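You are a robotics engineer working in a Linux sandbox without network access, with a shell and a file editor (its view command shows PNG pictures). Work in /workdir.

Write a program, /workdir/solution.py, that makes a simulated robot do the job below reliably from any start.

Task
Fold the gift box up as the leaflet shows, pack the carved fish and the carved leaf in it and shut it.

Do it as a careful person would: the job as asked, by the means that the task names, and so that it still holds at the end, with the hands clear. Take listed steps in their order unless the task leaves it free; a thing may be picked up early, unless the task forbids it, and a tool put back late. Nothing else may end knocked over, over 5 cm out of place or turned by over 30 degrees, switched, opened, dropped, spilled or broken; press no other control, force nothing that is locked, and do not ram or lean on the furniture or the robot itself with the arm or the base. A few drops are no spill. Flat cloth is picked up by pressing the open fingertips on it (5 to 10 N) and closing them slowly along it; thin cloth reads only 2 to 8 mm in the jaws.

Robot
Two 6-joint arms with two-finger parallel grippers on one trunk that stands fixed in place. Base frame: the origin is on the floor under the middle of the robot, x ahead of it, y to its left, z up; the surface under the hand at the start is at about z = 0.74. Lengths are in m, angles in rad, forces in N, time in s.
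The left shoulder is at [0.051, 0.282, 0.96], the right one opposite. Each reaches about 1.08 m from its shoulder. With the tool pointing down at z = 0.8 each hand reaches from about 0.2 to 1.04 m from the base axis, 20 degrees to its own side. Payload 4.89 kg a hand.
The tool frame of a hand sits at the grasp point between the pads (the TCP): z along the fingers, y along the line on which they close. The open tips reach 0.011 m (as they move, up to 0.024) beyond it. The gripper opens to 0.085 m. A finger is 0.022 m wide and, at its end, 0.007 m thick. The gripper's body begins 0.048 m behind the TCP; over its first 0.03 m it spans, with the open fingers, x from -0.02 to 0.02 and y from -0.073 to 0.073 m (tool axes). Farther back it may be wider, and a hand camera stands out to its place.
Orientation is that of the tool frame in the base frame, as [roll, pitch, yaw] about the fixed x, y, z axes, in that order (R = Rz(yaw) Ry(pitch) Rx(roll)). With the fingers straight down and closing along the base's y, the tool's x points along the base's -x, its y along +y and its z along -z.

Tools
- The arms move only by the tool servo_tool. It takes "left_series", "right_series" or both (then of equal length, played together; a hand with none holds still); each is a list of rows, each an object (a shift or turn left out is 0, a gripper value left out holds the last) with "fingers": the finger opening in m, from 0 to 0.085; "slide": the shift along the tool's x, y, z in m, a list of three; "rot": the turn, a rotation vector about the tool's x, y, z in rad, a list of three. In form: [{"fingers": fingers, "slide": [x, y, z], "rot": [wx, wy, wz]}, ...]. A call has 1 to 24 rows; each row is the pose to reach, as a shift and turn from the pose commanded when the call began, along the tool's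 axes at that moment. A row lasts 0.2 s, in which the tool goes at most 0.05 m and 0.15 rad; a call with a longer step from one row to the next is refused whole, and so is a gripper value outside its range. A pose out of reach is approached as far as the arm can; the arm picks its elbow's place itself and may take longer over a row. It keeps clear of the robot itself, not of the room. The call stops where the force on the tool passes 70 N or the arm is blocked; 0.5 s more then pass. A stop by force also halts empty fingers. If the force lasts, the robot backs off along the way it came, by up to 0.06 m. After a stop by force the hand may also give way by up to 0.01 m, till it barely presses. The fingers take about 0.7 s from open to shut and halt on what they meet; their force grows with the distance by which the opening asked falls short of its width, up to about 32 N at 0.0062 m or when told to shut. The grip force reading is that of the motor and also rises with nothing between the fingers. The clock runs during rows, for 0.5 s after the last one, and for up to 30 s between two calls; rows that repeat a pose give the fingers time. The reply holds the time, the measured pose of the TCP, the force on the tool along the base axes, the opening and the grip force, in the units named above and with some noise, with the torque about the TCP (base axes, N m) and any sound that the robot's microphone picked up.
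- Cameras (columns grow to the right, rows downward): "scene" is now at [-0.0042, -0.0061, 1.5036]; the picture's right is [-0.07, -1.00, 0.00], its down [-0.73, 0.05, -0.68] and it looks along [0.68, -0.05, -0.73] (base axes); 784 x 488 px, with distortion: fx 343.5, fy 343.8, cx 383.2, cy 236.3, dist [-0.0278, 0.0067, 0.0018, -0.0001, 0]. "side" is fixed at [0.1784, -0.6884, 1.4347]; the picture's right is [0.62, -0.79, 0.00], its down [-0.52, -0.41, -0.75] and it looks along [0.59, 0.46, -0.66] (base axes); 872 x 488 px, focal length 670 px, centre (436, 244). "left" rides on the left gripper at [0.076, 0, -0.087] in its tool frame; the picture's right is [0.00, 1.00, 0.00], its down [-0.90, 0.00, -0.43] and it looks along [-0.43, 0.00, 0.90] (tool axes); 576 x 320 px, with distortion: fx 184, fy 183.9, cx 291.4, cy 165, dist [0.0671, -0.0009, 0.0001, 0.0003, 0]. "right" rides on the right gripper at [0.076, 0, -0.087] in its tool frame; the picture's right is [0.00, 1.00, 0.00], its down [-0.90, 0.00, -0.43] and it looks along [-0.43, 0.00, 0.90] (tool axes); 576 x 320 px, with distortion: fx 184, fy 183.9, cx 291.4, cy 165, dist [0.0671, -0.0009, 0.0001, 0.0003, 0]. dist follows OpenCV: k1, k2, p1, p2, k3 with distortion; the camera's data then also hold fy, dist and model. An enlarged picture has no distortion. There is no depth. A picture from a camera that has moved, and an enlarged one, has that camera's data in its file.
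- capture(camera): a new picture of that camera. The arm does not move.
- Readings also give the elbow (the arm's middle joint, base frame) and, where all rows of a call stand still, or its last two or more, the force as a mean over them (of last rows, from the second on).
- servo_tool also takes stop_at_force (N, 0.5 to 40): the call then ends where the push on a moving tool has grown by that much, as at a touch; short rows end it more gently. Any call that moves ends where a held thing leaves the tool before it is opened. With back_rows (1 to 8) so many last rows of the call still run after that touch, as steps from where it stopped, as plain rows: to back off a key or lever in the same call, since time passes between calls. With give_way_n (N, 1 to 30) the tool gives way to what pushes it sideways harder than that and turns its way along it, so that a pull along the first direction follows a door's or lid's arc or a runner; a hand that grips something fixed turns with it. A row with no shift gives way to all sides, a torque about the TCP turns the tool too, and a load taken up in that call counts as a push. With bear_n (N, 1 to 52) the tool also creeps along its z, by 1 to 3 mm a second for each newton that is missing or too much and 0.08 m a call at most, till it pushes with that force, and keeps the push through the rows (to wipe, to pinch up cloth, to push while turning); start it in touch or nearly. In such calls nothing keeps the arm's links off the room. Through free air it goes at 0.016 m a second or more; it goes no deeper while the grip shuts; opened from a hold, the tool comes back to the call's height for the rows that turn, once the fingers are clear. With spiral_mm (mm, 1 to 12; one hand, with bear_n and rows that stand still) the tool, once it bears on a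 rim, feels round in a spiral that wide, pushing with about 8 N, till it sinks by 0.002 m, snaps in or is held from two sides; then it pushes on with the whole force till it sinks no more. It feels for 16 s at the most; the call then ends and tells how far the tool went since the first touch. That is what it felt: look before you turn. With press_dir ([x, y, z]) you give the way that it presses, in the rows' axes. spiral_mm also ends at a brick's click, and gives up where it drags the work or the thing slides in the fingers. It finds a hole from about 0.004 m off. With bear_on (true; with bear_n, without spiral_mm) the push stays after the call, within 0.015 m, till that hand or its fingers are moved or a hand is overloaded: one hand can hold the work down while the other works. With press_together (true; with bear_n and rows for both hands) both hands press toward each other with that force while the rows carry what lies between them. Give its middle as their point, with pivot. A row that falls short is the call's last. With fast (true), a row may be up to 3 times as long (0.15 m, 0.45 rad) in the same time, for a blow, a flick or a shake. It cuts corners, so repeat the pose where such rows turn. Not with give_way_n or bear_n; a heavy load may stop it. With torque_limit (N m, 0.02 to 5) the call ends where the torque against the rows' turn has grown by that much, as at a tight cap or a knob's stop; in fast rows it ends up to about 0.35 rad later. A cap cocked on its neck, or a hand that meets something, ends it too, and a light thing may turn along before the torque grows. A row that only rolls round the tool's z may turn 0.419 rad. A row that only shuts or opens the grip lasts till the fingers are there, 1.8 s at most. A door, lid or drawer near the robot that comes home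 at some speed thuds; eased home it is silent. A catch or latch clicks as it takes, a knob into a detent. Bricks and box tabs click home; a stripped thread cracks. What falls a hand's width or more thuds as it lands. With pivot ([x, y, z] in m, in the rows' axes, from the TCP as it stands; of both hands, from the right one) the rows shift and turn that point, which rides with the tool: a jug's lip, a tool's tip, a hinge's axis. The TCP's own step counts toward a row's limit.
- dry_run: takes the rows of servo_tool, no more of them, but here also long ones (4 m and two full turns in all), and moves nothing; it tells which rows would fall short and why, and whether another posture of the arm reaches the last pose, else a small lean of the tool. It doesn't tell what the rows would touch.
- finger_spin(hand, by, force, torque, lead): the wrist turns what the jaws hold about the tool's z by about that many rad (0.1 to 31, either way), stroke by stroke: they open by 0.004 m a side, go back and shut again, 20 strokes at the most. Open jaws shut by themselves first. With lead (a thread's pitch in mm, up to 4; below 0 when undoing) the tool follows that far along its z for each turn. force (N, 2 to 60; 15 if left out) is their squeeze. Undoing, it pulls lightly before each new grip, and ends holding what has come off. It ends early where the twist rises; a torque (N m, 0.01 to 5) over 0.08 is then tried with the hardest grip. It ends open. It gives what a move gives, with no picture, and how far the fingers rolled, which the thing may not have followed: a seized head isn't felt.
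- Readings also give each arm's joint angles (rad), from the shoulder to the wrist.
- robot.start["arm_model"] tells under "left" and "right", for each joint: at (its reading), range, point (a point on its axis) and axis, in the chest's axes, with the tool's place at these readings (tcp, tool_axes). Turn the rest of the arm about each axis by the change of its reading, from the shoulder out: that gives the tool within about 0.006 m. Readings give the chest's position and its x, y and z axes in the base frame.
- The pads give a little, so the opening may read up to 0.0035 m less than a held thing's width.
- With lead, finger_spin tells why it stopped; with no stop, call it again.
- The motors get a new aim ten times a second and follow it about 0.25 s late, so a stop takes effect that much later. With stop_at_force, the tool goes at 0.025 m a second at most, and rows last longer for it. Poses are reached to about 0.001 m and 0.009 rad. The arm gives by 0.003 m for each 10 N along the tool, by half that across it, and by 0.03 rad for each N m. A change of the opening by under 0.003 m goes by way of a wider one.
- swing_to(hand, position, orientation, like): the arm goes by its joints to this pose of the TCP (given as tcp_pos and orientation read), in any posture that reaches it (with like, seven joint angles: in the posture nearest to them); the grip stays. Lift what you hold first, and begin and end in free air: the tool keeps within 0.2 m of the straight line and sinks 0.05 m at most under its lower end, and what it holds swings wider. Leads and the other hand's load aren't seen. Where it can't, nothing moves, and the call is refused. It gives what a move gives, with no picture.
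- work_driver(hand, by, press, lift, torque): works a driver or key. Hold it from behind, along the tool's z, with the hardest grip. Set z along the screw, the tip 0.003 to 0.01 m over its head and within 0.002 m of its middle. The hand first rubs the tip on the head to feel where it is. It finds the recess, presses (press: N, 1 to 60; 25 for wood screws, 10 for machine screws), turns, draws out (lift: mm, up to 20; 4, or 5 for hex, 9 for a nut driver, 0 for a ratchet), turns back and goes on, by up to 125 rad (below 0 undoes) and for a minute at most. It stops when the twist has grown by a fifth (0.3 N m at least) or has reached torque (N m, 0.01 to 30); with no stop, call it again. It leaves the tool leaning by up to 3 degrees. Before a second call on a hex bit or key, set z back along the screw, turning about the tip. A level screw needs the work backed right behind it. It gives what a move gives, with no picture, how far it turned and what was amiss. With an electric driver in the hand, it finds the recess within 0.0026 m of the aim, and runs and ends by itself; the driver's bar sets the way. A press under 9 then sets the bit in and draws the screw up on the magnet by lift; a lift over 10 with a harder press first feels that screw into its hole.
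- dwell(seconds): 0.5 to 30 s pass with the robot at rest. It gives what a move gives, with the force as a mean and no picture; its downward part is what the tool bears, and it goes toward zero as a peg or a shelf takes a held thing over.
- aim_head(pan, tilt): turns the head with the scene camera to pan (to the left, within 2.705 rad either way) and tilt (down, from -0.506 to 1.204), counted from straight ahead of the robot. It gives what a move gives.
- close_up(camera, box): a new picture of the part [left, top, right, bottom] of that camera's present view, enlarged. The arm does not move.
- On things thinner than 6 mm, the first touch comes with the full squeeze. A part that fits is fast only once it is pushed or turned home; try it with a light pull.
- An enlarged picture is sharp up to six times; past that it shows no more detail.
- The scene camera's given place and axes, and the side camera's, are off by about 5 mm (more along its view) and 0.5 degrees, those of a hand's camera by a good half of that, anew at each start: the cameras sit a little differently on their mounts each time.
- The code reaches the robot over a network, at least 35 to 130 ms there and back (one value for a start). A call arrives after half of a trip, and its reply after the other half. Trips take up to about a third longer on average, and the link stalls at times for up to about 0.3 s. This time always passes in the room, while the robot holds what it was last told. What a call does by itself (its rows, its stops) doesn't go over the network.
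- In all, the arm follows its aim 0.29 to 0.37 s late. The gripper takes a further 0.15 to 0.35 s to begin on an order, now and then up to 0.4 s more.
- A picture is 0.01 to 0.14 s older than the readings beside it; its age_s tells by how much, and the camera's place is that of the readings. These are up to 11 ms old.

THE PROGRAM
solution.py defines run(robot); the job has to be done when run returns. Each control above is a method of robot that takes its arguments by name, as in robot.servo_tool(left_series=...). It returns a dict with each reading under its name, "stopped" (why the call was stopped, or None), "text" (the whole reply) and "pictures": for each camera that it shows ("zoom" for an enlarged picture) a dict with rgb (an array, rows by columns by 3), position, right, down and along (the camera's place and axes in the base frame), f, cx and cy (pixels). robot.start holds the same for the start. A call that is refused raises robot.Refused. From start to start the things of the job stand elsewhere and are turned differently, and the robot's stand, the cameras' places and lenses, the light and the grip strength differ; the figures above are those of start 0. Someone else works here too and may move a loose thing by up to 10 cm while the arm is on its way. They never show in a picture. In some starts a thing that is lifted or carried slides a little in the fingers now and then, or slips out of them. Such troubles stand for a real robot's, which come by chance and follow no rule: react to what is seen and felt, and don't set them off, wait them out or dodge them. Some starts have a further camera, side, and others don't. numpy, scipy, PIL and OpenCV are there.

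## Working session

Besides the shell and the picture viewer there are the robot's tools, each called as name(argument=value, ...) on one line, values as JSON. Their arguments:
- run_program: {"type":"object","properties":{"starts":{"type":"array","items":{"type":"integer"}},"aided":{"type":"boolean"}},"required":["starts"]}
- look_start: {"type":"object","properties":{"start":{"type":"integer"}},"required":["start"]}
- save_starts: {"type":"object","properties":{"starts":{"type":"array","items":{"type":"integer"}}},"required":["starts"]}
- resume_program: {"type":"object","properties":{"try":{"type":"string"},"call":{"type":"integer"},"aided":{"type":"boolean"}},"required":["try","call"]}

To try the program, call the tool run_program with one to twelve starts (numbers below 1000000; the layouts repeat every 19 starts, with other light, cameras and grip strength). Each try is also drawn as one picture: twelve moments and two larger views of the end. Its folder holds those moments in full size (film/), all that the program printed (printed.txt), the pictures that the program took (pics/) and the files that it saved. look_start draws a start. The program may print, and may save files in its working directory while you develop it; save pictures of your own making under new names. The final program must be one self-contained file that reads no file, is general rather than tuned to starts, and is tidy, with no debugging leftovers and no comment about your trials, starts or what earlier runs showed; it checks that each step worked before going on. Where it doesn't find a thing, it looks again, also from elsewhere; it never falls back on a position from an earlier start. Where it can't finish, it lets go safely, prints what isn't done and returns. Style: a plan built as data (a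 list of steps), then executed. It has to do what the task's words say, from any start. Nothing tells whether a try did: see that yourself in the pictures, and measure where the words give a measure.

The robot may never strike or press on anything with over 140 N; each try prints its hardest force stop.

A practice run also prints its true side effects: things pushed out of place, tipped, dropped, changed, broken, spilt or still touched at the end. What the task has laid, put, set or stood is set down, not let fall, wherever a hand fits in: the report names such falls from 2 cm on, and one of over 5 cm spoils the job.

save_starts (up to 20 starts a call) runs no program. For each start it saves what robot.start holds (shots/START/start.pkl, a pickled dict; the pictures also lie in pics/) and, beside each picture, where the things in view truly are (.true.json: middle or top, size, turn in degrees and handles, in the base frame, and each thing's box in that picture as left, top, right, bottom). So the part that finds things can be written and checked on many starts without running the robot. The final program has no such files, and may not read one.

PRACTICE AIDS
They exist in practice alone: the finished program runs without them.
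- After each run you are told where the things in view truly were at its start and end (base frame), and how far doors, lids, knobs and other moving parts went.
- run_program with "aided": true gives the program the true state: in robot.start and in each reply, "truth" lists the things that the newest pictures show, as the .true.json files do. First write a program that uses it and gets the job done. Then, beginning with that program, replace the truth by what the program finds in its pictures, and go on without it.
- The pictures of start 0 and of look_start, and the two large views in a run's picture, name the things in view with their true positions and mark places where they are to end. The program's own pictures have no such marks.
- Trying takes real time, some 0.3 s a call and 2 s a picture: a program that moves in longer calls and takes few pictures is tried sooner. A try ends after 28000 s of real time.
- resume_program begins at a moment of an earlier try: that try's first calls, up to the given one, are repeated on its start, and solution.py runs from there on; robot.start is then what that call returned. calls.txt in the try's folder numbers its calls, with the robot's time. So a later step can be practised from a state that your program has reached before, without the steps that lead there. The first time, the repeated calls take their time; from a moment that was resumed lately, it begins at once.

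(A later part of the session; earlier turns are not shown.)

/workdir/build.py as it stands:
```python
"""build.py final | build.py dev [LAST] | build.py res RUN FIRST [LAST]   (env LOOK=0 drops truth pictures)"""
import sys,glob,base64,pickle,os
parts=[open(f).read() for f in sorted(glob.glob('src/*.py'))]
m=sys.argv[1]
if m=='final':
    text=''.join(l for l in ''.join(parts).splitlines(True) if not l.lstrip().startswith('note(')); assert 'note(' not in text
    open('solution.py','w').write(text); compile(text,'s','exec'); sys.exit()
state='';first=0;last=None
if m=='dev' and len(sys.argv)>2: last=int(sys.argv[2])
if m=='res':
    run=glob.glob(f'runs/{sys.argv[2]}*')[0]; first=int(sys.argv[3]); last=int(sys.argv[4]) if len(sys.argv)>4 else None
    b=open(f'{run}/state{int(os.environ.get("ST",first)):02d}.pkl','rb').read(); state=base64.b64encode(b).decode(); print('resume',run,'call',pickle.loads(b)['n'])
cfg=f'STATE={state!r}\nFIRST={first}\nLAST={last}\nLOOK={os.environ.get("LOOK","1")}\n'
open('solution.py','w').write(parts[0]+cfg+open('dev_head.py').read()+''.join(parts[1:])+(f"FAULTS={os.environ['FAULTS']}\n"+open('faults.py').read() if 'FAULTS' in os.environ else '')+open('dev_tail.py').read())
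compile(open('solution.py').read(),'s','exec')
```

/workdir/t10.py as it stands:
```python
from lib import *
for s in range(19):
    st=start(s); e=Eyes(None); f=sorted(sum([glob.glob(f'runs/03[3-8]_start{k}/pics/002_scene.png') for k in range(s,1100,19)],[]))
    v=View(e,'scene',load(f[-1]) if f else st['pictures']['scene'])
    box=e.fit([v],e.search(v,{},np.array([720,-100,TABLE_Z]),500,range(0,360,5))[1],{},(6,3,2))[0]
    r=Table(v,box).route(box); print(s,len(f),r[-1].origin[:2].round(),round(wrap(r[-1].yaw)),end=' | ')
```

View /workdir/runs/050_start63/film.png

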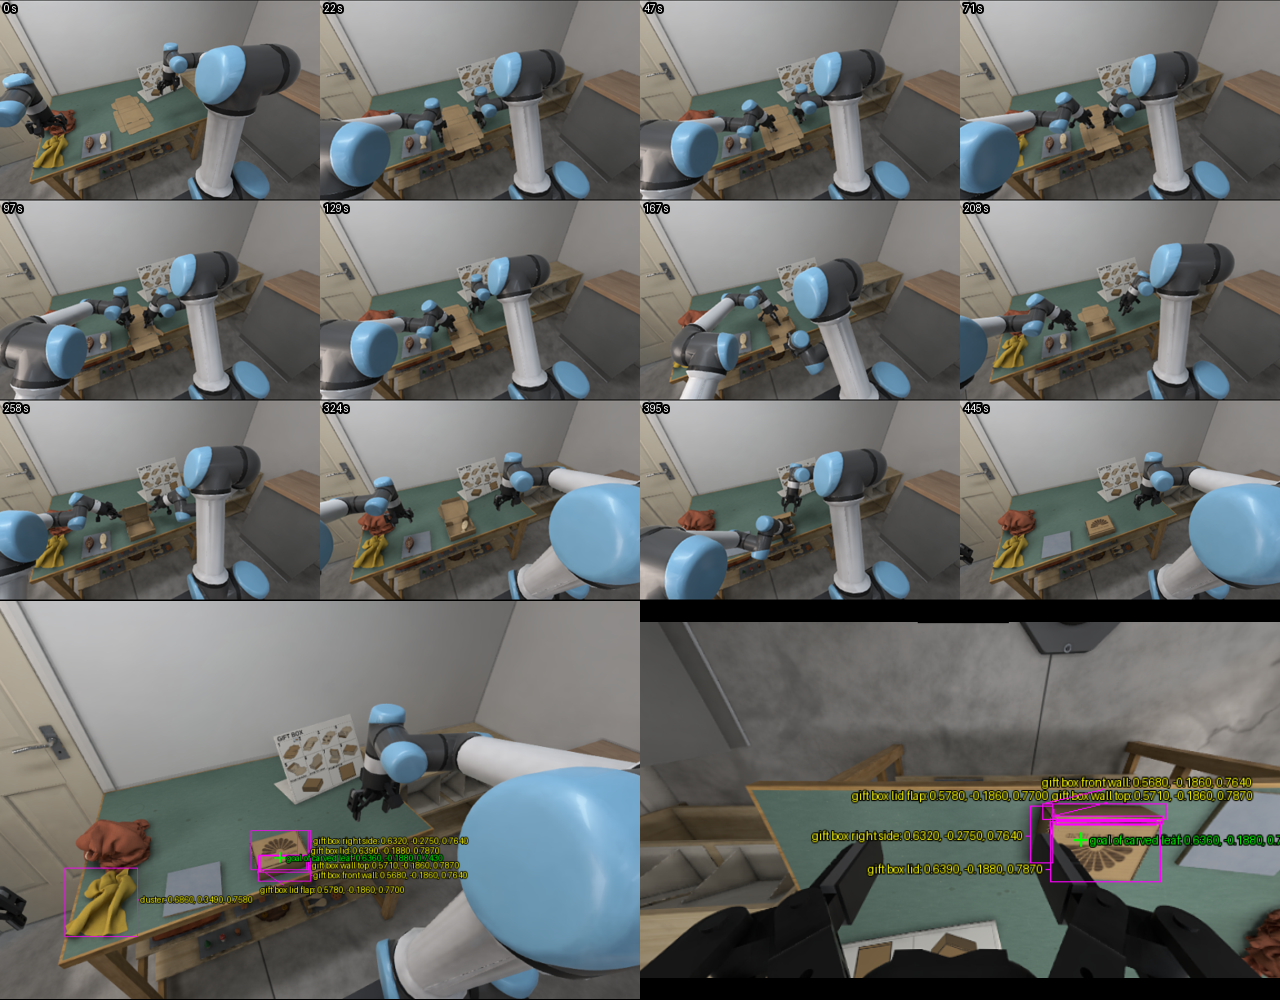

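```bash
cd /workdir && python3 build.py final && cp solution.py bak/final_051.py && cp -r src bak/src_051; python3 t10.py
```

```text
0 3 [ 563. -100.] -90 | 1 3 [ 626. -111.] -91 | 2 2 [ 620. -190.] -90 | 3 2 [ 580. -220.] -90 | 4 2 [ 520. -150.] -90 | 5 2 [ 619. -121.] -90 | 6 4 [ 607. -191.] -90 | 7 2 [520. -30.] -90 | 8 1 [ 624. -130.] -90 | 9 1 [ 628. -100.] -90 | 10 1 [572. -50.] -90 | 11 2 [ 572. -240.] -90 | 12 2 [628. -30.] -90 | 13 3 [ 521. -161.] -96 | 14 1 [578. -71.] -91 | 15 1 [ 620. -109.] -90 | 16 1 [ 621. -161.] -90 | 17 1 [516. -30.] -90 | 18 1 [620. -31.] -91 | 
```

run_program(starts=[2014,2019,2021,2022,2023,2024,2028,2029,2030,2031,2032])

```text
start 2014: the program ran to its end; ended at 266 s after 124 calls; force stops 0; side effects: none; picture: runs/051_start2014/film.png
truly, at the start (base frame, m): gift box middle [0.763, -0.146, 0.741], turned 99.0 degrees; carved fish middle [0.705, 0.243, 0.758], turned -173.0 degrees; gift box inside top [0.761, -0.147, 0.743], turned 99.0 degrees; carved leaf middle [0.717, 0.16, 0.758], turned -173.0 degrees; gift box lid flap middle [0.513, -0.185, 0.741], turned to 0.0 degrees (shut 90.0, open 0.0); gift box lid middle [0.592, -0.173, 0.741], turned to -0.0 degrees (shut 90.0, open 0.0); gift box left lid wing middle [0.604, -0.271, 0.741], turned to 0.0 degrees (shut 90.0, open 0.0); gift box right lid wing middle [0.574, -0.076, 0.741], turned to 0.0 degrees (shut 90.0, open 0.0); gift box back wall middle [0.675, -0.16, 0.741], turned to -0.0 degrees (shut 90.0, open 0.0); gift box left back ear middle [0.692, -0.268, 0.741], turned to 0.0 degrees (shut 90.0, open 0.0); gift box right back ear middle [0.659, -0.052, 0.741], turned to 0.0 degrees (shut 90.0, open 0.0); order board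 middle [0.71, 0.201, 0.744], turned -173.0 degrees; duster middle [0.636, 0.449, 0.758], its own corners [[0.697, 0.511, 0.741], [0.738, 0.393, 0.753], [0.51, 0.388, 0.741], [0.594, 0.556, 0.741]], 34% lying open; gift box left side middle [0.78, -0.254, 0.741], turned to 0.0 degrees (shut 90.0, open 0.0); gift box right side middle [0.746, -0.038, 0.741], turned to 0.0 degrees (shut 90.0, open 0.0); orange t-shirt middle [0.841, 0.427, 0.783], its own corners (two of the hem, then the upper outer ends) [[0.85, 0.333, 0.744], [0.824, 0.437, 0.742], [0.969, 0.347, 0.752], [0.775, 0.362, 0.741]], the middle of its top edge [0.874, 0.537, 0.744], 12% lying open
truly, at the end (base frame, m): gift box middle [0.575, -0.079, 0.741], turned -101.0 degrees; carved fish middle [0.705, 0.243, 0.758], turned -173.0 degrees; gift box inside top [0.576, -0.079, 0.743], turned -101.0 degrees; carved leaf middle [0.717, 0.16, 0.758], turned -173.0 degrees; duster middle [0.636, 0.449, 0.758], its own corners [[0.697, 0.511, 0.741], [0.738, 0.393, 0.753], [0.51, 0.388, 0.741], [0.594, 0.556, 0.741]], 34% lying open; gift box right side middle [0.558, -0.166, 0.764], turned to 85.0 degrees (shut 90.0, open 0.0); gift box right front ear middle [0.501, -0.126, 0.766], turned to 90.0 degrees (shut 90.0, open 0.0); gift box right back ear middle [0.624, -0.153, 0.766], turned to 91.3 degrees (shut 90.0, open 0.0); order board middle [0.71, 0.201, 0.744], turned -173.0 degrees; gift box right lid wing middle [0.729, -0.209, 0.742], turned to 0.1 degrees (shut 90.0, open 0.0); orange t-shirt middle [0.841, 0.427, 0.783], its own corners (two of the hem, then the upper outer ends) [[0.85, 0.333, 0.744], [0.824, 0.437, 0.742], [0.969, 0.347, 0.752], [0.775, 0.362, 0.741]], the middle of its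 top edge [0.874, 0.537, 0.744], 12% lying open; gift box front wall middle [0.487, -0.062, 0.742], turned to 0.1 degrees (shut 90.0, open 0.0); gift box wall top middle [0.462, -0.058, 0.742], turned to -0.0 degrees (shut 90.0, open 0.0)
truly, parts that move: gift box lid flap turns from 90 (shut) to 0 (open) degrees: 0 at the start, 0 to 0 on the way, -0 at the end; gift box lid turns from 90 (shut) to 0 (open) degrees: -0 at the start, -0.1 to 0.2 on the way, -0 at the end; gift box left lid wing turns from 90 (shut) to 0 (open) degrees: 0 at the start, 0 to 0.1 on the way, 0.1 at the end; gift box right lid wing turns from 90 (shut) to 0 (open) degrees: 0 at the start, 0 to 0.1 on the way, 0.1 at the end; gift box back wall turns from 90 (shut) to 0 (open) degrees: -0 at the start, -0.2 to 0.3 on the way, 0 at the end; gift box left back ear turns from 90 (shut) to 0 (open) degrees: 0 at the start, -78.8 to 172 on the way, 92 at the end; gift box right back ear turns from 90 (shut) to 0 (open) degrees: 0 at the start, -78.7 to 172 on the way, 91.3 at the end; gift box left side turns from 90 (shut) to 0 (open) degrees: 0 at the start, 0 to 161.3 on the way, 84.4 at the end
Could not fold the right front ear in: the right front ear is not folded.
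Could not fold the right front ear in: the right front ear is not folded.
Could not fold the right front ear in: the right front ear is not folded.
Not done: fold the right front ear in; raise the front wall; roll the front wall over the ears; lock its tabs in the slots; raise the back wall; fold the lid's flap in; fold the lid's wings in; pack the fish; pack the leaf; bring the tray to its place; hold the tray; lower the lid; tuck the wings in; tuck the flap in and shut the lid.

start 2019: the program ran to its end; ended at 425 s after 210 calls; force stops 0; side effects: none; picture: runs/051_start2019/film.png
truly, at the start (base frame, m): gift box middle [0.697, -0.148, 0.741], turned -113.0 degrees; carved fish middle [0.797, 0.194, 0.758], turned -149.0 degrees; gift box inside top [0.698, -0.149, 0.743], turned -113.0 degrees; carved leaf middle [0.842, 0.123, 0.758], turned -149.0 degrees; gift box right front ear middle [0.569, -0.212, 0.741], turned to -0.0 degrees (shut 90.0, open 0.0); gift box front wall middle [0.614, -0.113, 0.741], turned to -0.0 degrees (shut 90.0, open 0.0); gift box right side middle [0.654, -0.249, 0.741], turned to 0.0 degrees (shut 90.0, open 0.0); gift box wall top middle [0.591, -0.103, 0.741], turned to -0.0 degrees (shut 90.0, open 0.0); gift box inner wall middle [0.567, -0.093, 0.741], turned to 0.0 degrees (shut 90.0, open 0.0); duster middle [0.686, 0.399, 0.758], its own corners [[0.747, 0.461, 0.741], [0.788, 0.343, 0.753], [0.56, 0.338, 0.741], [0.644, 0.506, 0.741]], 34% lying open; gift box right back ear middle [0.735, -0.283, 0.741], turned to 0.0 degrees (shut 90.0, open 0.0); gift box left front ear middle [0.655, -0.012, 0.741], turned to -0.0 degrees (shut 90.0, open 0.0); gift box back wall middle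 [0.779, -0.183, 0.741], turned to -0.0 degrees (shut 90.0, open 0.0); gift box left side middle [0.739, -0.048, 0.741], turned to 0.0 degrees (shut 90.0, open 0.0); order board middle [0.819, 0.158, 0.744], turned -149.0 degrees; gift box right lid wing middle [0.82, -0.308, 0.741], turned to 0.0 degrees (shut 90.0, open 0.0)
truly, at the end (base frame, m): gift box middle [0.637, -0.108, 0.741], turned -91.0 degrees; carved fish middle [0.636, -0.143, 0.752], turned 151.0 degrees; gift box inside top [0.639, -0.108, 0.743], turned -91.0 degrees; carved leaf middle [0.64, -0.072, 0.752], turned 150.0 degrees; duster middle [0.686, 0.399, 0.758], its own corners [[0.747, 0.461, 0.741], [0.788, 0.343, 0.753], [0.56, 0.338, 0.741], [0.644, 0.506, 0.741]], 34% lying open; gift box right front ear middle [0.572, -0.165, 0.764], turned to 89.6 degrees (shut 90.0, open 0.0); gift box right lid wing middle [0.637, -0.191, 0.77], turned to 87.4 degrees (shut 90.0, open 0.0); gift box right side middle [0.635, -0.195, 0.764], turned to 89.2 degrees (shut 90.0, open 0.0); gift box wall top middle [0.573, -0.107, 0.787], turned to 89.9 degrees (shut 90.0, open 0.0); gift box lid flap middle [0.58, -0.107, 0.769], turned to 91.2 degrees (shut 90.0, open 0.0); gift box front wall middle [0.57, -0.107, 0.764], turned to 89.3 degrees (shut 90.0, open 0.0); gift box inner wall middle [0.577, -0.107, 0.764], turned to 89.2 degrees (shut 90.0, open 0.0); gift box right back ear middle [0.698, -0.171, 0.764], turned to 91.3 degrees (shut 90.0, open 0.0); gift box lid middle [0.641, -0.108, 0.787], turned to 89.0 degrees (shut 90.0, open 0.0)
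truly, parts that move: gift box right front ear turns from 90 (shut) to 0 (open) degrees: -0 at the start, -78.9 to 159.4 on the way, 89.6 at the end; gift box front wall turns from 90 (shut) to 0 (open) degrees: -0 at the start, -0 to 90.6 on the way, 89.3 at the end; gift box right side turns from 90 (shut) to 0 (open) degrees: 0 at the start, -0.1 to 161.3 on the way, 89.2 at the end; gift box wall top turns from 90 (shut) to 0 (open) degrees: -0 at the start, -0 to 119.4 on the way, 89.9 at the end; gift box inner wall turns from 90 (shut) to 0 (open) degrees: 0 at the start, 0 to 107.4 on the way, 89.2 at the end; gift box right back ear turns from 90 (shut) to 0 (open) degrees: 0 at the start, -78.9 to 172 on the way, 91.3 at the end; gift box left front ear turns from 90 (shut) to 0 (open) degrees: -0 at the start, -78.9 to 159.4 on the way, 89.6 at the end; gift box back wall turns from 90 (shut) to 0 (open) degrees: -0 at the start, -1.1 to 90.7 on the way, 90.6 at the end
The box is folded, packed and shut.

start 2021: the program ran to its end; ended at 413 s after 205 calls; force stops 0; side effects: none; picture: runs/051_start2021/film.png
truly, at the start (base frame, m): gift box middle [0.58, -0.108, 0.741], turned -78.0 degrees; carved fish middle [0.581, 0.277, 0.758], turned 93.0 degrees; gift box inside top [0.582, -0.107, 0.743], turned -78.0 degrees; carved leaf middle [0.497, 0.271, 0.758], turned 93.0 degrees; orange t-shirt middle [0.791, 0.427, 0.783], its own corners (two of the hem, then the upper outer ends) [[0.8, 0.333, 0.744], [0.774, 0.437, 0.742], [0.919, 0.347, 0.752], [0.725, 0.362, 0.741]], the middle of its top edge [0.824, 0.537, 0.744], 12% lying open; duster middle [0.586, 0.449, 0.758], its own corners [[0.647, 0.511,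 0.741], [0.688, 0.393, 0.753], [0.46, 0.388, 0.741], [0.544, 0.556, 0.741]], 34% lying open; order board middle [0.539, 0.275, 0.744], turned 93.0 degrees; gift box right front ear middle [0.513, -0.233, 0.741], turned to -0.0 degrees (shut 90.0, open 0.0); gift box front wall middle [0.493, -0.126, 0.741], turned to -0.0 degrees (shut 90.0, open 0.0); gift box right side middle [0.603, -0.214, 0.741], turned to 0.0 degrees (shut 90.0, open 0.0); gift box wall top middle [0.467, -0.131, 0.741], turned to -0.0 degrees (shut 90.0, open 0.0); gift box inner wall middle [0.443, -0.137, 0.741], turned to -0.0 degrees (shut 90.0, open 0.0); gift box right back ear middle [0.689, -0.196, 0.741], turned to 0.0 degrees (shut 90.0, open 0.0); gift box back wall middle [0.668, -0.089, 0.741], turned to -0.0 degrees (shut 90.0, open 0.0); gift box left front ear middle [0.468, -0.02, 0.741], turned to -0.0 degrees (shut 90.0, open 0.0); gift box left side middle [0.558, -0.001, 0.741], turned to 0.0 degrees (shut 90.0, open 0.0)
truly, at the end (base frame, m): gift box middle [0.529, -0.027, 0.741], turned -91.0 degrees; carved fish middle [0.525, -0.064, 0.752], turned 148.0 degrees; gift box inside top [0.53, -0.027, 0.743], turned -91.0 degrees; carved leaf middle [0.531, 0.009, 0.752], turned 150.0 degrees; duster middle [0.586, 0.449, 0.758], its own corners [[0.647, 0.511, 0.741], [0.688, 0.393, 0.753], [0.46, 0.388, 0.741], [0.544, 0.556, 0.741]], 34% lying open; order board middle [0.539, 0.275, 0.744], turned 93.0 degrees; orange t-shirt middle [0.791, 0.427, 0.783], its own corners (two of the hem, then the upper outer ends) [[0.8, 0.333, 0.744], [0.774, 0.437, 0.742], [0.919, 0.347, 0.752], [0.725, 0.362, 0.741]], the middle of its top edge [0.824, 0.537, 0.744], 12%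 lying open; gift box right lid wing middle [0.529, -0.11, 0.771], turned to 87.4 degrees (shut 90.0, open 0.0); gift box right side middle [0.527, -0.114, 0.764], turned to 89.2 degrees (shut 90.0, open 0.0); gift box right front ear middle [0.464, -0.084, 0.764], turned to 89.6 degrees (shut 90.0, open 0.0); gift box right back ear middle [0.589, -0.089, 0.764], turned to 92.8 degrees (shut 90.0, open 0.0); gift box left side middle [0.53, 0.06, 0.764], turned to 89.3 degrees (shut 90.0, open 0.0); gift box left lid wing middle [0.532, 0.056, 0.771], turned to 87.5 degrees (shut 90.0, open 0.0); gift box wall top middle [0.465, -0.026, 0.787], turned to 90.5 degrees (shut 90.0, open 0.0)
truly, parts that move: gift box right front ear turns from 90 (shut) to 0 (open) degrees: -0 at the start, -78.9 to 157.1 on the way, 89.6 at the end; gift box front wall turns from 90 (shut) to 0 (open) degrees: -0 at the start, -0 to 90.6 on the way, 89.3 at the end; gift box right side turns from 90 (shut) to 0 (open) degrees: 0 at the start, -0.1 to 161.5 on the way, 89.2 at the end; gift box wall top turns from 90 (shut) to 0 (open) degrees: -0 at the start, -0 to 118.1 on the way, 90.5 at the end; gift box inner wall turns from 90 (shut) to 0 (open) degrees: -0 at the start, -0 to 107.3 on the way, 88.6 at the end; gift box right back ear turns from 90 (shut) to 0 (open) degrees: 0 at the start, -78.9 to 172 on the way, 92.8 at the end; gift box back wall turns from 90 (shut) to 0 (open) degrees: -0 at the start, -1.1 to 90.6 on the way, 90.6 at the end; gift box left front ear turns from 90 (shut) to 0 (open) degrees: -0 at the start, -78.9 to 159.3 on the way, 89.6 at the end
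The box is folded, packed and shut.

start 2022: the program ran to its end; ended at 440 s after 211 calls; force stops 0; side effects: none; picture: runs/051_start2022/film.png
truly, at the start (base frame, m): gift box middle [0.778, -0.132, 0.741], turned -84.0 degrees; carved fish middle [0.702, 0.144, 0.758], turned -96.0 degrees; gift box inside top [0.779, -0.132, 0.743], turned -84.0 degrees; carved leaf middle [0.785, 0.137, 0.758], turned -96.0 degrees; duster middle [0.686, 0.349, 0.758], its own corners [[0.747, 0.412, 0.741], [0.788, 0.293, 0.753], [0.56, 0.288, 0.741], [0.644, 0.456, 0.741]], 34% lying open; orange t-shirt middle [0.891, 0.327, 0.783], its own corners (two of the hem, then the upper outer ends) [[0.9, 0.233, 0.744], [0.874, 0.337, 0.742], [1.019, 0.247, 0.752], [0.825, 0.263, 0.741]], the middle of its top edge [0.924, 0.437, 0.744], 12% lying open; order board middle [0.743, 0.139, 0.744], turned -96.0 degrees; gift box right front ear middle [0.698, -0.251, 0.741], turned to -0.0 degrees (shut 90.0, open 0.0); gift box inner wall middle [0.638, -0.148, 0.741], turned to 0.0 degrees (shut 90.0, open 0.0); gift box wall top middle [0.663, -0.145, 0.741], turned to -0.0 degrees (shut 90.0, open 0.0); gift box front wall middle [0.689, -0.142, 0.741], turned to -0.0 degrees (shut 90.0, open 0.0); gift box right side middle [0.789, -0.241, 0.741], turned to 0.0 degrees (shut 90.0, open 0.0); gift box left side middle [0.766, -0.024, 0.741], turned to 0.0 degrees (shut 90.0, open 0.0); gift box left front ear middle [0.675, -0.034, 0.741], turned to -0.0 degrees (shut 90.0, open 0.0); gift box left back ear middle [0.854, -0.014, 0.741], turned to 0.0 degrees (shut 90.0, open 0.0); gift box right back ear middle [0.878, -0.231, 0.741], turned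 to 0.0 degrees (shut 90.0, open 0.0)
truly, at the end (base frame, m): gift box middle [0.623, -0.137, 0.741], turned -92.0 degrees; carved fish middle [0.63, -0.175, 0.752], turned -28.0 degrees; gift box inside top [0.625, -0.137, 0.743], turned -92.0 degrees; carved leaf middle [0.622, -0.097, 0.752], turned -30.0 degrees; duster middle [0.686, 0.349, 0.758], its own corners [[0.747, 0.412, 0.741], [0.788, 0.293, 0.753], [0.56, 0.288, 0.741], [0.644, 0.456, 0.741]], 34% lying open; gift box right front ear middle [0.558, -0.194, 0.765], turned to 89.6 degrees (shut 90.0, open 0.0); gift box right lid wing middle [0.622, -0.22, 0.77], turned to 87.4 degrees (shut 90.0, open 0.0); gift box right side middle [0.62, -0.224, 0.764], turned to 89.0 degrees (shut 90.0, open 0.0); gift box wall top middle [0.56, -0.135, 0.787], turned to 86.4 degrees (shut 90.0, open 0.0); gift box lid flap middle [0.567, -0.136, 0.769], turned to 91.3 degrees (shut 90.0, open 0.0); gift box front wall middle [0.556, -0.135, 0.764], turned to 89.3 degrees (shut 90.0, open 0.0); gift box inner wall middle [0.563, -0.136, 0.765], turned to 92.7 degrees (shut 90.0, open 0.0); gift box right back ear middle [0.683, -0.201, 0.764], turned to 92.2 degrees (shut 90.0, open 0.0); gift box lid middle [0.628, -0.138, 0.787], turned to 88.9 degrees (shut 90.0, open 0.0); gift box left front ear middle [0.562, -0.077, 0.765], turned to 89.6 degrees (shut 90.0, open 0.0); gift box back wall middle [0.689, -0.139, 0.764], turned to 90.6 degrees (shut 90.0, open 0.0)
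truly, parts that move: gift box right front ear turns from 90 (shut) to 0 (open) degrees: -0 at the start, -78.9 to 157.3 on the way, 89.6 at the end; gift box inner wall turns from 90 (shut) to 0 (open) degrees: 0 at the start, 0 to 106.8 on the way, 92.7 at the end; gift box wall top turns from 90 (shut) to 0 (open) degrees: -0 at the start, -0 to 113.5 on the way, 86.4 at the end; gift box front wall turns from 90 (shut) to 0 (open) degrees: -0 at the start, -0 to 90.6 on the way, 89.3 at the end; gift box right side turns from 90 (shut) to 0 (open) degrees: 0 at the start, 0 to 161.5 on the way, 89 at the end; gift box left side turns from 90 (shut) to 0 (open) degrees: 0 at the start, -0.1 to 161.2 on the way, 89 at the end; gift box left front ear turns from 90 (shut) to 0 (open) degrees: -0 at the start, -78.8 to 157.9 on the way, 89.6 at the end; gift box left back ear turns from 90 (shut) to 0 (open) degrees: 0 at the start, -78.9 to 172 on the way, 91.6 at the end
The box is folded, packed and shut.

start 2023: the program ran to its end; ended at 420 s after 209 calls; force stops 0; side effects: none; picture: runs/051_start2023/film.png
truly, at the start (base frame, m): gift box middle [0.766, -0.091, 0.741], turned -94.0 degrees; carved fish middle [0.635, 0.179, 0.758], turned -81.0 degrees; gift box inside top [0.768, -0.091, 0.743], turned -94.0 degrees; carved leaf middle [0.718, 0.194, 0.758], turned -81.0 degrees; duster middle [0.686, 0.399, 0.758], its own corners [[0.747, 0.461, 0.741], [0.788, 0.343, 0.753], [0.56, 0.338, 0.741], [0.644, 0.506, 0.741]], 34% lying open; order board middle [0.677, 0.185, 0.744], turned -81.0 degrees; gift box right front ear middle [0.667, -0.193, 0.741], turned to -0.0 degrees (shut 90.0, open 0.0); gift box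 right side middle [0.758, -0.2, 0.741], turned to 0.0 degrees (shut 90.0, open 0.0); gift box inner wall middle [0.626, -0.081, 0.741], turned to 0.0 degrees (shut 90.0, open 0.0); gift box wall top middle [0.651, -0.083, 0.741], turned to -0.0 degrees (shut 90.0, open 0.0); gift box front wall middle [0.677, -0.085, 0.741], turned to -0.0 degrees (shut 90.0, open 0.0); gift box left front ear middle [0.682, 0.024, 0.741], turned to -0.0 degrees (shut 90.0, open 0.0); gift box right back ear middle [0.847, -0.206, 0.741], turned to 0.0 degrees (shut 90.0, open 0.0); orange t-shirt middle [0.891, 0.377, 0.783], its own corners (two of the hem, then the upper outer ends) [[0.9, 0.283, 0.744], [0.874, 0.387, 0.742], [1.019, 0.297, 0.752], [0.825, 0.312, 0.741]], the middle of its top edge [0.924, 0.487, 0.744], 12% lying open
truly, at the end (base frame, m): gift box middle [0.629, -0.087, 0.741], turned -90.0 degrees; carved fish middle [0.64, -0.123, 0.752], turned -27.0 degrees; gift box inside top [0.631, -0.087, 0.743], turned -90.0 degrees; carved leaf middle [0.631, -0.048, 0.752], turned -28.0 degrees; duster middle [0.686, 0.399, 0.758], its own corners [[0.747, 0.461, 0.741], [0.788, 0.343, 0.753], [0.56, 0.338, 0.741], [0.644, 0.506, 0.741]], 34% lying open; gift box right front ear middle [0.566, -0.146, 0.765], turned to 89.6 degrees (shut 90.0, open 0.0); gift box right lid wing middle [0.631, -0.17, 0.771], turned to 87.4 degrees (shut 90.0, open 0.0); gift box right side middle [0.63, -0.174, 0.764], turned to 89.0 degrees (shut 90.0, open 0.0); order board middle [0.677, 0.185, 0.744], turned -81.0 degrees; gift box wall top middle [0.565, -0.087, 0.787], turned to 86.4 degrees (shut 90.0, open 0.0); gift box lid flap middle [0.572, -0.087, 0.77], turned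 to 91.7 degrees (shut 90.0, open 0.0); gift box front wall middle [0.562, -0.087, 0.764], turned to 89.3 degrees (shut 90.0, open 0.0); gift box inner wall middle [0.569, -0.087, 0.765], turned to 92.7 degrees (shut 90.0, open 0.0); gift box right back ear middle [0.692, -0.148, 0.764], turned to 91.4 degrees (shut 90.0, open 0.0); gift box lid middle [0.633, -0.087, 0.788], turned to 88.5 degrees (shut 90.0, open 0.0)
truly, parts that move: gift box right front ear turns from 90 (shut) to 0 (open) degrees: -0 at the start, -78.9 to 161.8 on the way, 89.6 at the end; gift box right side turns from 90 (shut) to 0 (open) degrees: 0 at the start, 0 to 161.4 on the way, 89 at the end; gift box inner wall turns from 90 (shut) to 0 (open) degrees: 0 at the start, 0 to 108.3 on the way, 92.7 at the end; gift box wall top turns from 90 (shut) to 0 (open) degrees: -0 at the start, -0 to 118.6 on the way, 86.4 at the end; gift box front wall turns from 90 (shut) to 0 (open) degrees: -0 at the start, -0 to 90.6 on the way, 89.3 at the end; gift box left front ear turns from 90 (shut) to 0 (open) degrees: -0 at the start, -78.8 to 145.6 on the way, 89.6 at the end; gift box right back ear turns from 90 (shut) to 0 (open) degrees: 0 at the start, -78.8 to 172 on the way, 91.4 at the end; gift box left side turns from 90 (shut) to 0 (open) degrees: 0 at the start, 0 to 161.3 on the way, 89 at the end
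The box is folded, packed and shut.

start 2024: the program ran to its end; ended at 441 s after 216 calls; force stops 0; side effects: none; picture: runs/051_start2024/film.png
truly, at the start (base frame, m): gift box middle [0.719, -0.056, 0.741], turned -64.0 degrees; carved fish middle [0.676, 0.267, 0.758], turned 177.0 degrees; gift box inside top [0.721, -0.055, 0.743], turned -64.0 degrees; carved leaf middle [0.673, 0.183, 0.758], turned 177.0 degrees; duster middle [0.636, 0.449, 0.758], its own corners [[0.697, 0.511, 0.741], [0.738, 0.393, 0.753], [0.51, 0.388, 0.741], [0.594, 0.556, 0.741]], 34% lying open; gift box inner wall middle [0.592, -0.117, 0.741], turned to 0.0 degrees (shut 90.0, open 0.0); gift box wall top middle [0.615, -0.106, 0.741], turned to -0.0 degrees (shut 90.0, open 0.0); order board middle [0.673, 0.225, 0.744], turned 177.0 degrees; gift box front wall middle [0.639, -0.095, 0.741], turned to -0.0 degrees (shut 90.0, open 0.0); gift box right front ear middle [0.683, -0.194, 0.741], turned to -0.0 degrees (shut 90.0, open 0.0); gift box left front ear middle [0.589, 0.003, 0.741], turned to -0.0 degrees (shut 90.0, open 0.0); orange t-shirt middle [0.841, 0.427, 0.783], its own corners (two of the hem, then the upper outer ends) [[0.85, 0.333, 0.744], [0.824, 0.437, 0.742], [0.969, 0.347, 0.752], [0.775, 0.362, 0.741]], the middle of its top edge [0.874, 0.537, 0.744], 12% lying open; gift box right side middle [0.766, -0.154, 0.741], turned to 0.0 degrees (shut 90.0, open 0.0); gift box left side middle [0.672, 0.043, 0.741], turned to 0.0 degrees (shut 90.0, open 0.0); gift box back wall middle [0.8, -0.017, 0.741], turned to -0.0 degrees (shut 90.0, open 0.0); gift box left back ear middle [0.752, 0.081, 0.741], turned to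 0.0 degrees (shut 90.0, open 0.0)
truly, at the end (base frame, m): gift box middle [0.585, -0.061, 0.741], turned -91.0 degrees; carved fish middle [0.584, -0.097, 0.752], turned 149.0 degrees; gift box inside top [0.587, -0.061, 0.743], turned -91.0 degrees; carved leaf middle [0.588, -0.024, 0.752], turned 149.0 degrees; duster middle [0.636, 0.449, 0.758], its own corners [[0.697, 0.511, 0.741], [0.738, 0.393, 0.753], [0.51, 0.388, 0.741], [0.594, 0.556, 0.741]], 34% lying open; gift box right lid wing middle [0.586, -0.144, 0.77], turned to 87.4 degrees (shut 90.0, open 0.0); gift box right side middle [0.584, -0.148, 0.764], turned to 89.0 degrees (shut 90.0, open 0.0); order board middle [0.673, 0.225, 0.744], turned 177.0 degrees; gift box right front ear middle [0.521, -0.118, 0.764], turned to 89.6 degrees (shut 90.0, open 0.0); gift box right back ear middle [0.646, -0.123, 0.764], turned to 92.6 degrees (shut 90.0, open 0.0); gift box wall top middle [0.522, -0.06, 0.787], turned to 87.3 degrees (shut 90.0, open 0.0); orange t-shirt middle [0.841, 0.427, 0.783], its own corners (two of the hem, then the upper outer ends) [[0.85, 0.333, 0.744], [0.824, 0.437, 0.742], [0.969, 0.347, 0.752], [0.775, 0.362, 0.741]], the middle of its top edge [0.874, 0.537, 0.744], 12% lying open; gift box lid flap middle [0.529, -0.06, 0.769], turned to 91.0 degrees (shut 90.0, open 0.0); gift box front wall middle [0.518, -0.06, 0.764], turned to 89.3 degrees (shut 90.0, open 0.0); gift box inner wall middle [0.526, -0.06, 0.765], turned to 91.8 degrees (shut 90.0, open 0.0); gift box lid middle [0.59, -0.061, 0.787], turned to 89.2 degrees (shut 90.0, open 0.0)
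truly, parts that move: gift box inner wall turns from 90 (shut) to 0 (open) degrees: 0 at the start, 0 to 108.4 on the way, 91.8 at the end; gift box wall top turns from 90 (shut) to 0 (open) degrees: -0 at the start, -0 to 118 on the way, 87.3 at the end; gift box front wall turns from 90 (shut) to 0 (open) degrees: -0 at the start, -0 to 90.6 on the way, 89.3 at the end; gift box right front ear turns from 90 (shut) to 0 (open) degrees: -0 at the start, -78.9 to 155.5 on the way, 89.6 at the end; gift box left front ear turns from 90 (shut) to 0 (open) degrees: -0 at the start, -78.8 to 157.8 on the way, 89.6 at the end; gift box right side turns from 90 (shut) to 0 (open) degrees: 0 at the start, -0.1 to 161.4 on the way, 89 at the end; gift box left side turns from 90 (shut) to 0 (open) degrees: 0 at the start, -0.1 to 161.4 on the way, 89 at the end; gift box back wall turns from 90 (shut) to 0 (open) degrees: -0 at the start, -1.1 to 90.6 on the way, 90.6 at the end
The box is folded, packed and shut.

start 2028: the program ran to its end; ended at 407 s after 205 calls; force stops 0; side effects: none; picture: runs/051_start2028/film.png
truly, at the start (base frame, m): gift box middle [0.628, -0.09, 0.741], turned -87.0 degrees; carved fish middle [0.605, 0.177, 0.758], turned -19.0 degrees; gift box inside top [0.63, -0.089, 0.743], turned -87.0 degrees; carved leaf middle [0.631, 0.257, 0.758], turned -19.0 degrees; order board middle [0.619, 0.217, 0.744], turned -19.0 degrees; duster middle [0.636, 0.449, 0.758], its own corners [[0.697, 0.511, 0.741], [0.738, 0.393, 0.753], [0.51, 0.388, 0.741], [0.594, 0.556, 0.741]], 34% lying open; orange t-shirt middle [0.841, 0.427, 0.783], its own corners (two of the hem, then the upper outer ends) [[0.85, 0.333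, 0.744], [0.824, 0.437, 0.742], [0.969, 0.347, 0.752], [0.775, 0.362, 0.741]], the middle of its top edge [0.874, 0.537, 0.744], 12% lying open; gift box left back ear middle [0.711, 0.024, 0.741], turned to 0.0 degrees (shut 90.0, open 0.0); gift box right side middle [0.634, -0.199, 0.741], turned to 0.0 degrees (shut 90.0, open 0.0); gift box right front ear middle [0.542, -0.203, 0.741], turned to -0.0 degrees (shut 90.0, open 0.0); gift box left side middle [0.622, 0.019, 0.741], turned to 0.0 degrees (shut 90.0, open 0.0); gift box right back ear middle [0.723, -0.193, 0.741], turned to 0.0 degrees (shut 90.0, open 0.0); gift box left lid wing middle [0.798, 0.019, 0.741], turned to 0.0 degrees (shut 90.0, open 0.0); gift box left front ear middle [0.53, 0.014, 0.741], turned to -0.0 degrees (shut 90.0, open 0.0); gift box front wall middle [0.539, -0.094, 0.741], turned to -0.0 degrees (shut 90.0, open 0.0); gift box wall top middle [0.513, -0.096, 0.741], turned to -0.0 degrees (shut 90.0, open 0.0)
truly, at the end (base frame, m): gift box middle [0.581, -0.08, 0.741], turned -91.0 degrees; carved fish middle [0.586, -0.115, 0.752], turned -31.0 degrees; gift box inside top [0.583, -0.08, 0.743], turned -91.0 degrees; carved leaf middle [0.58, -0.04, 0.752], turned -29.0 degrees; duster middle [0.636, 0.449, 0.758], its own corners [[0.697, 0.511, 0.741], [0.738, 0.393, 0.753], [0.51, 0.388, 0.741], [0.594, 0.556, 0.741]], 34% lying open; order board middle [0.619, 0.217, 0.744], turned -19.0 degrees; gift box right lid wing middle [0.581, -0.162, 0.77], turned to 87.5 degrees (shut 90.0, open 0.0); gift box right side middle [0.579, -0.166, 0.764], turned to 89.2 degrees (shut 90.0, open 0.0); gift box right front ear middle [0.516, -0.136, 0.764], turned to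 89.6 degrees (shut 90.0, open 0.0); gift box right back ear middle [0.642, -0.142, 0.764], turned to 91.2 degrees (shut 90.0, open 0.0); gift box wall top middle [0.517, -0.078, 0.787], turned to 90.4 degrees (shut 90.0, open 0.0); gift box lid flap middle [0.524, -0.078, 0.768], turned to 90.7 degrees (shut 90.0, open 0.0); gift box front wall middle [0.514, -0.078, 0.764], turned to 89.3 degrees (shut 90.0, open 0.0); gift box lid middle [0.585, -0.08, 0.786], turned to 89.6 degrees (shut 90.0, open 0.0); gift box inner wall middle [0.521, -0.078, 0.764], turned to 88.7 degrees (shut 90.0, open 0.0); orange t-shirt middle [0.841, 0.427, 0.783], its own corners (two of the hem, then the upper outer ends) [[0.85, 0.333, 0.744], [0.824, 0.437, 0.742], [0.969, 0.347, 0.752], [0.775, 0.362, 0.741]], the middle of its top edge [0.874, 0.537, 0.744], 12% lying open
truly, parts that move: gift box left back ear turns from 90 (shut) to 0 (open) degrees: 0 at the start, -78.9 to 172 on the way, 93 at the end; gift box right side turns from 90 (shut) to 0 (open) degrees: 0 at the start, 0 to 161.3 on the way, 89.2 at the end; gift box right front ear turns from 90 (shut) to 0 (open) degrees: -0 at the start, -78.8 to 160.6 on the way, 89.6 at the end; gift box left side turns from 90 (shut) to 0 (open) degrees: 0 at the start, 0 to 161.3 on the way, 89.2 at the end; gift box right back ear turns from 90 (shut) to 0 (open) degrees: 0 at the start, -78.9 to 172 on the way, 91.2 at the end; gift box left lid wing turns from 90 (shut) to 0 (open) degrees: 0 at the start, -0.2 to 105.8 on the way, 87.5 at the end; gift box left front ear turns from 90 (shut) to 0 (open) degrees: -0 at the start, -78.8 to 158.7 on the way, 89.6 at the end; gift box front wall turns from 90 (shut) to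 0 (open) degrees: -0 at the start, -0 to 90.6 on the way, 89.3 at the end
The box is folded, packed and shut.

start 2029: the program ran to its end; ended at 643 s after 330 calls; force stops 0; side effects: none; picture: runs/051_start2029/film.png
truly, at the start (base frame, m): gift box middle [0.786, -0.142, 0.741], turned -62.0 degrees; carved fish middle [0.698, 0.18, 0.758], turned -111.0 degrees; gift box inside top [0.788, -0.141, 0.743], turned -62.0 degrees; carved leaf middle [0.777, 0.15, 0.758], turned -111.0 degrees; gift box wall top middle [0.684, -0.195, 0.741], turned to -0.0 degrees (shut 90.0, open 0.0); gift box right front ear middle [0.755, -0.281, 0.741], turned to -0.0 degrees (shut 90.0, open 0.0); gift box inner wall middle [0.661, -0.207, 0.741], turned to 0.0 degrees (shut 90.0, open 0.0); gift box front wall middle [0.707, -0.183, 0.741], turned to -0.0 degrees (shut 90.0, open 0.0); gift box right side middle [0.837, -0.238, 0.741], turned to 0.0 degrees (shut 90.0, open 0.0); gift box left front ear middle [0.654, -0.087, 0.741], turned to -0.0 degrees (shut 90.0, open 0.0); order board middle [0.737, 0.164, 0.744], turned -111.0 degrees; gift box left side middle [0.736, -0.045, 0.741], turned to 0.0 degrees (shut 90.0, open 0.0); gift box right back ear middle [0.915, -0.197, 0.741], turned to 0.0 degrees (shut 90.0, open 0.0); gift box back wall middle [0.865, -0.1, 0.741], turned to -0.0 degrees (shut 90.0, open 0.0); gift box left back ear middle [0.814, -0.004, 0.741], turned to 0.0 degrees (shut 90.0, open 0.0); duster middle [0.686, 0.399, 0.758], its own corners [[0.747, 0.461, 0.741], [0.788, 0.343, 0.753], [0.56, 0.338, 0.741], [0.644, 0.506, 0.741]], 34% lying open
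truly, at the end (base frame, m): gift box middle [0.62, -0.119, 0.741], turned -90.0 degrees; carved fish middle [0.668, 0.088, 0.762], turned -178.0 degrees; gift box inside top [0.622, -0.119, 0.743], turned -90.0 degrees; carved leaf middle [0.777, 0.15, 0.758], turned -111.0 degrees; duster middle [0.686, 0.399, 0.758], its own corners [[0.747, 0.461, 0.741], [0.788, 0.343, 0.753], [0.56, 0.338, 0.741], [0.644, 0.506, 0.741]], 34% lying open; gift box right front ear middle [0.556, -0.177, 0.764], turned to 89.6 degrees (shut 90.0, open 0.0); gift box right side middle [0.62, -0.206, 0.764], turned to 89.2 degrees (shut 90.0, open 0.0); gift box wall top middle [0.556, -0.119, 0.787], turned to 89.8 degrees (shut 90.0, open 0.0); gift box front wall middle [0.553, -0.119, 0.764], turned to 89.3 degrees (shut 90.0, open 0.0); gift box inner wall middle [0.56, -0.119, 0.764], turned to 89.3 degrees (shut 90.0, open 0.0); gift box right back ear middle [0.682, -0.18, 0.764], turned to 91.3 degrees (shut 90.0, open 0.0); gift box right lid wing middle [0.769, -0.213, 0.814], turned to 43.5 degrees (shut 90.0, open 0.0); gift box left front ear middle [0.557, -0.06, 0.764], turned to 89.6 degrees (shut 90.0, open 0.0)
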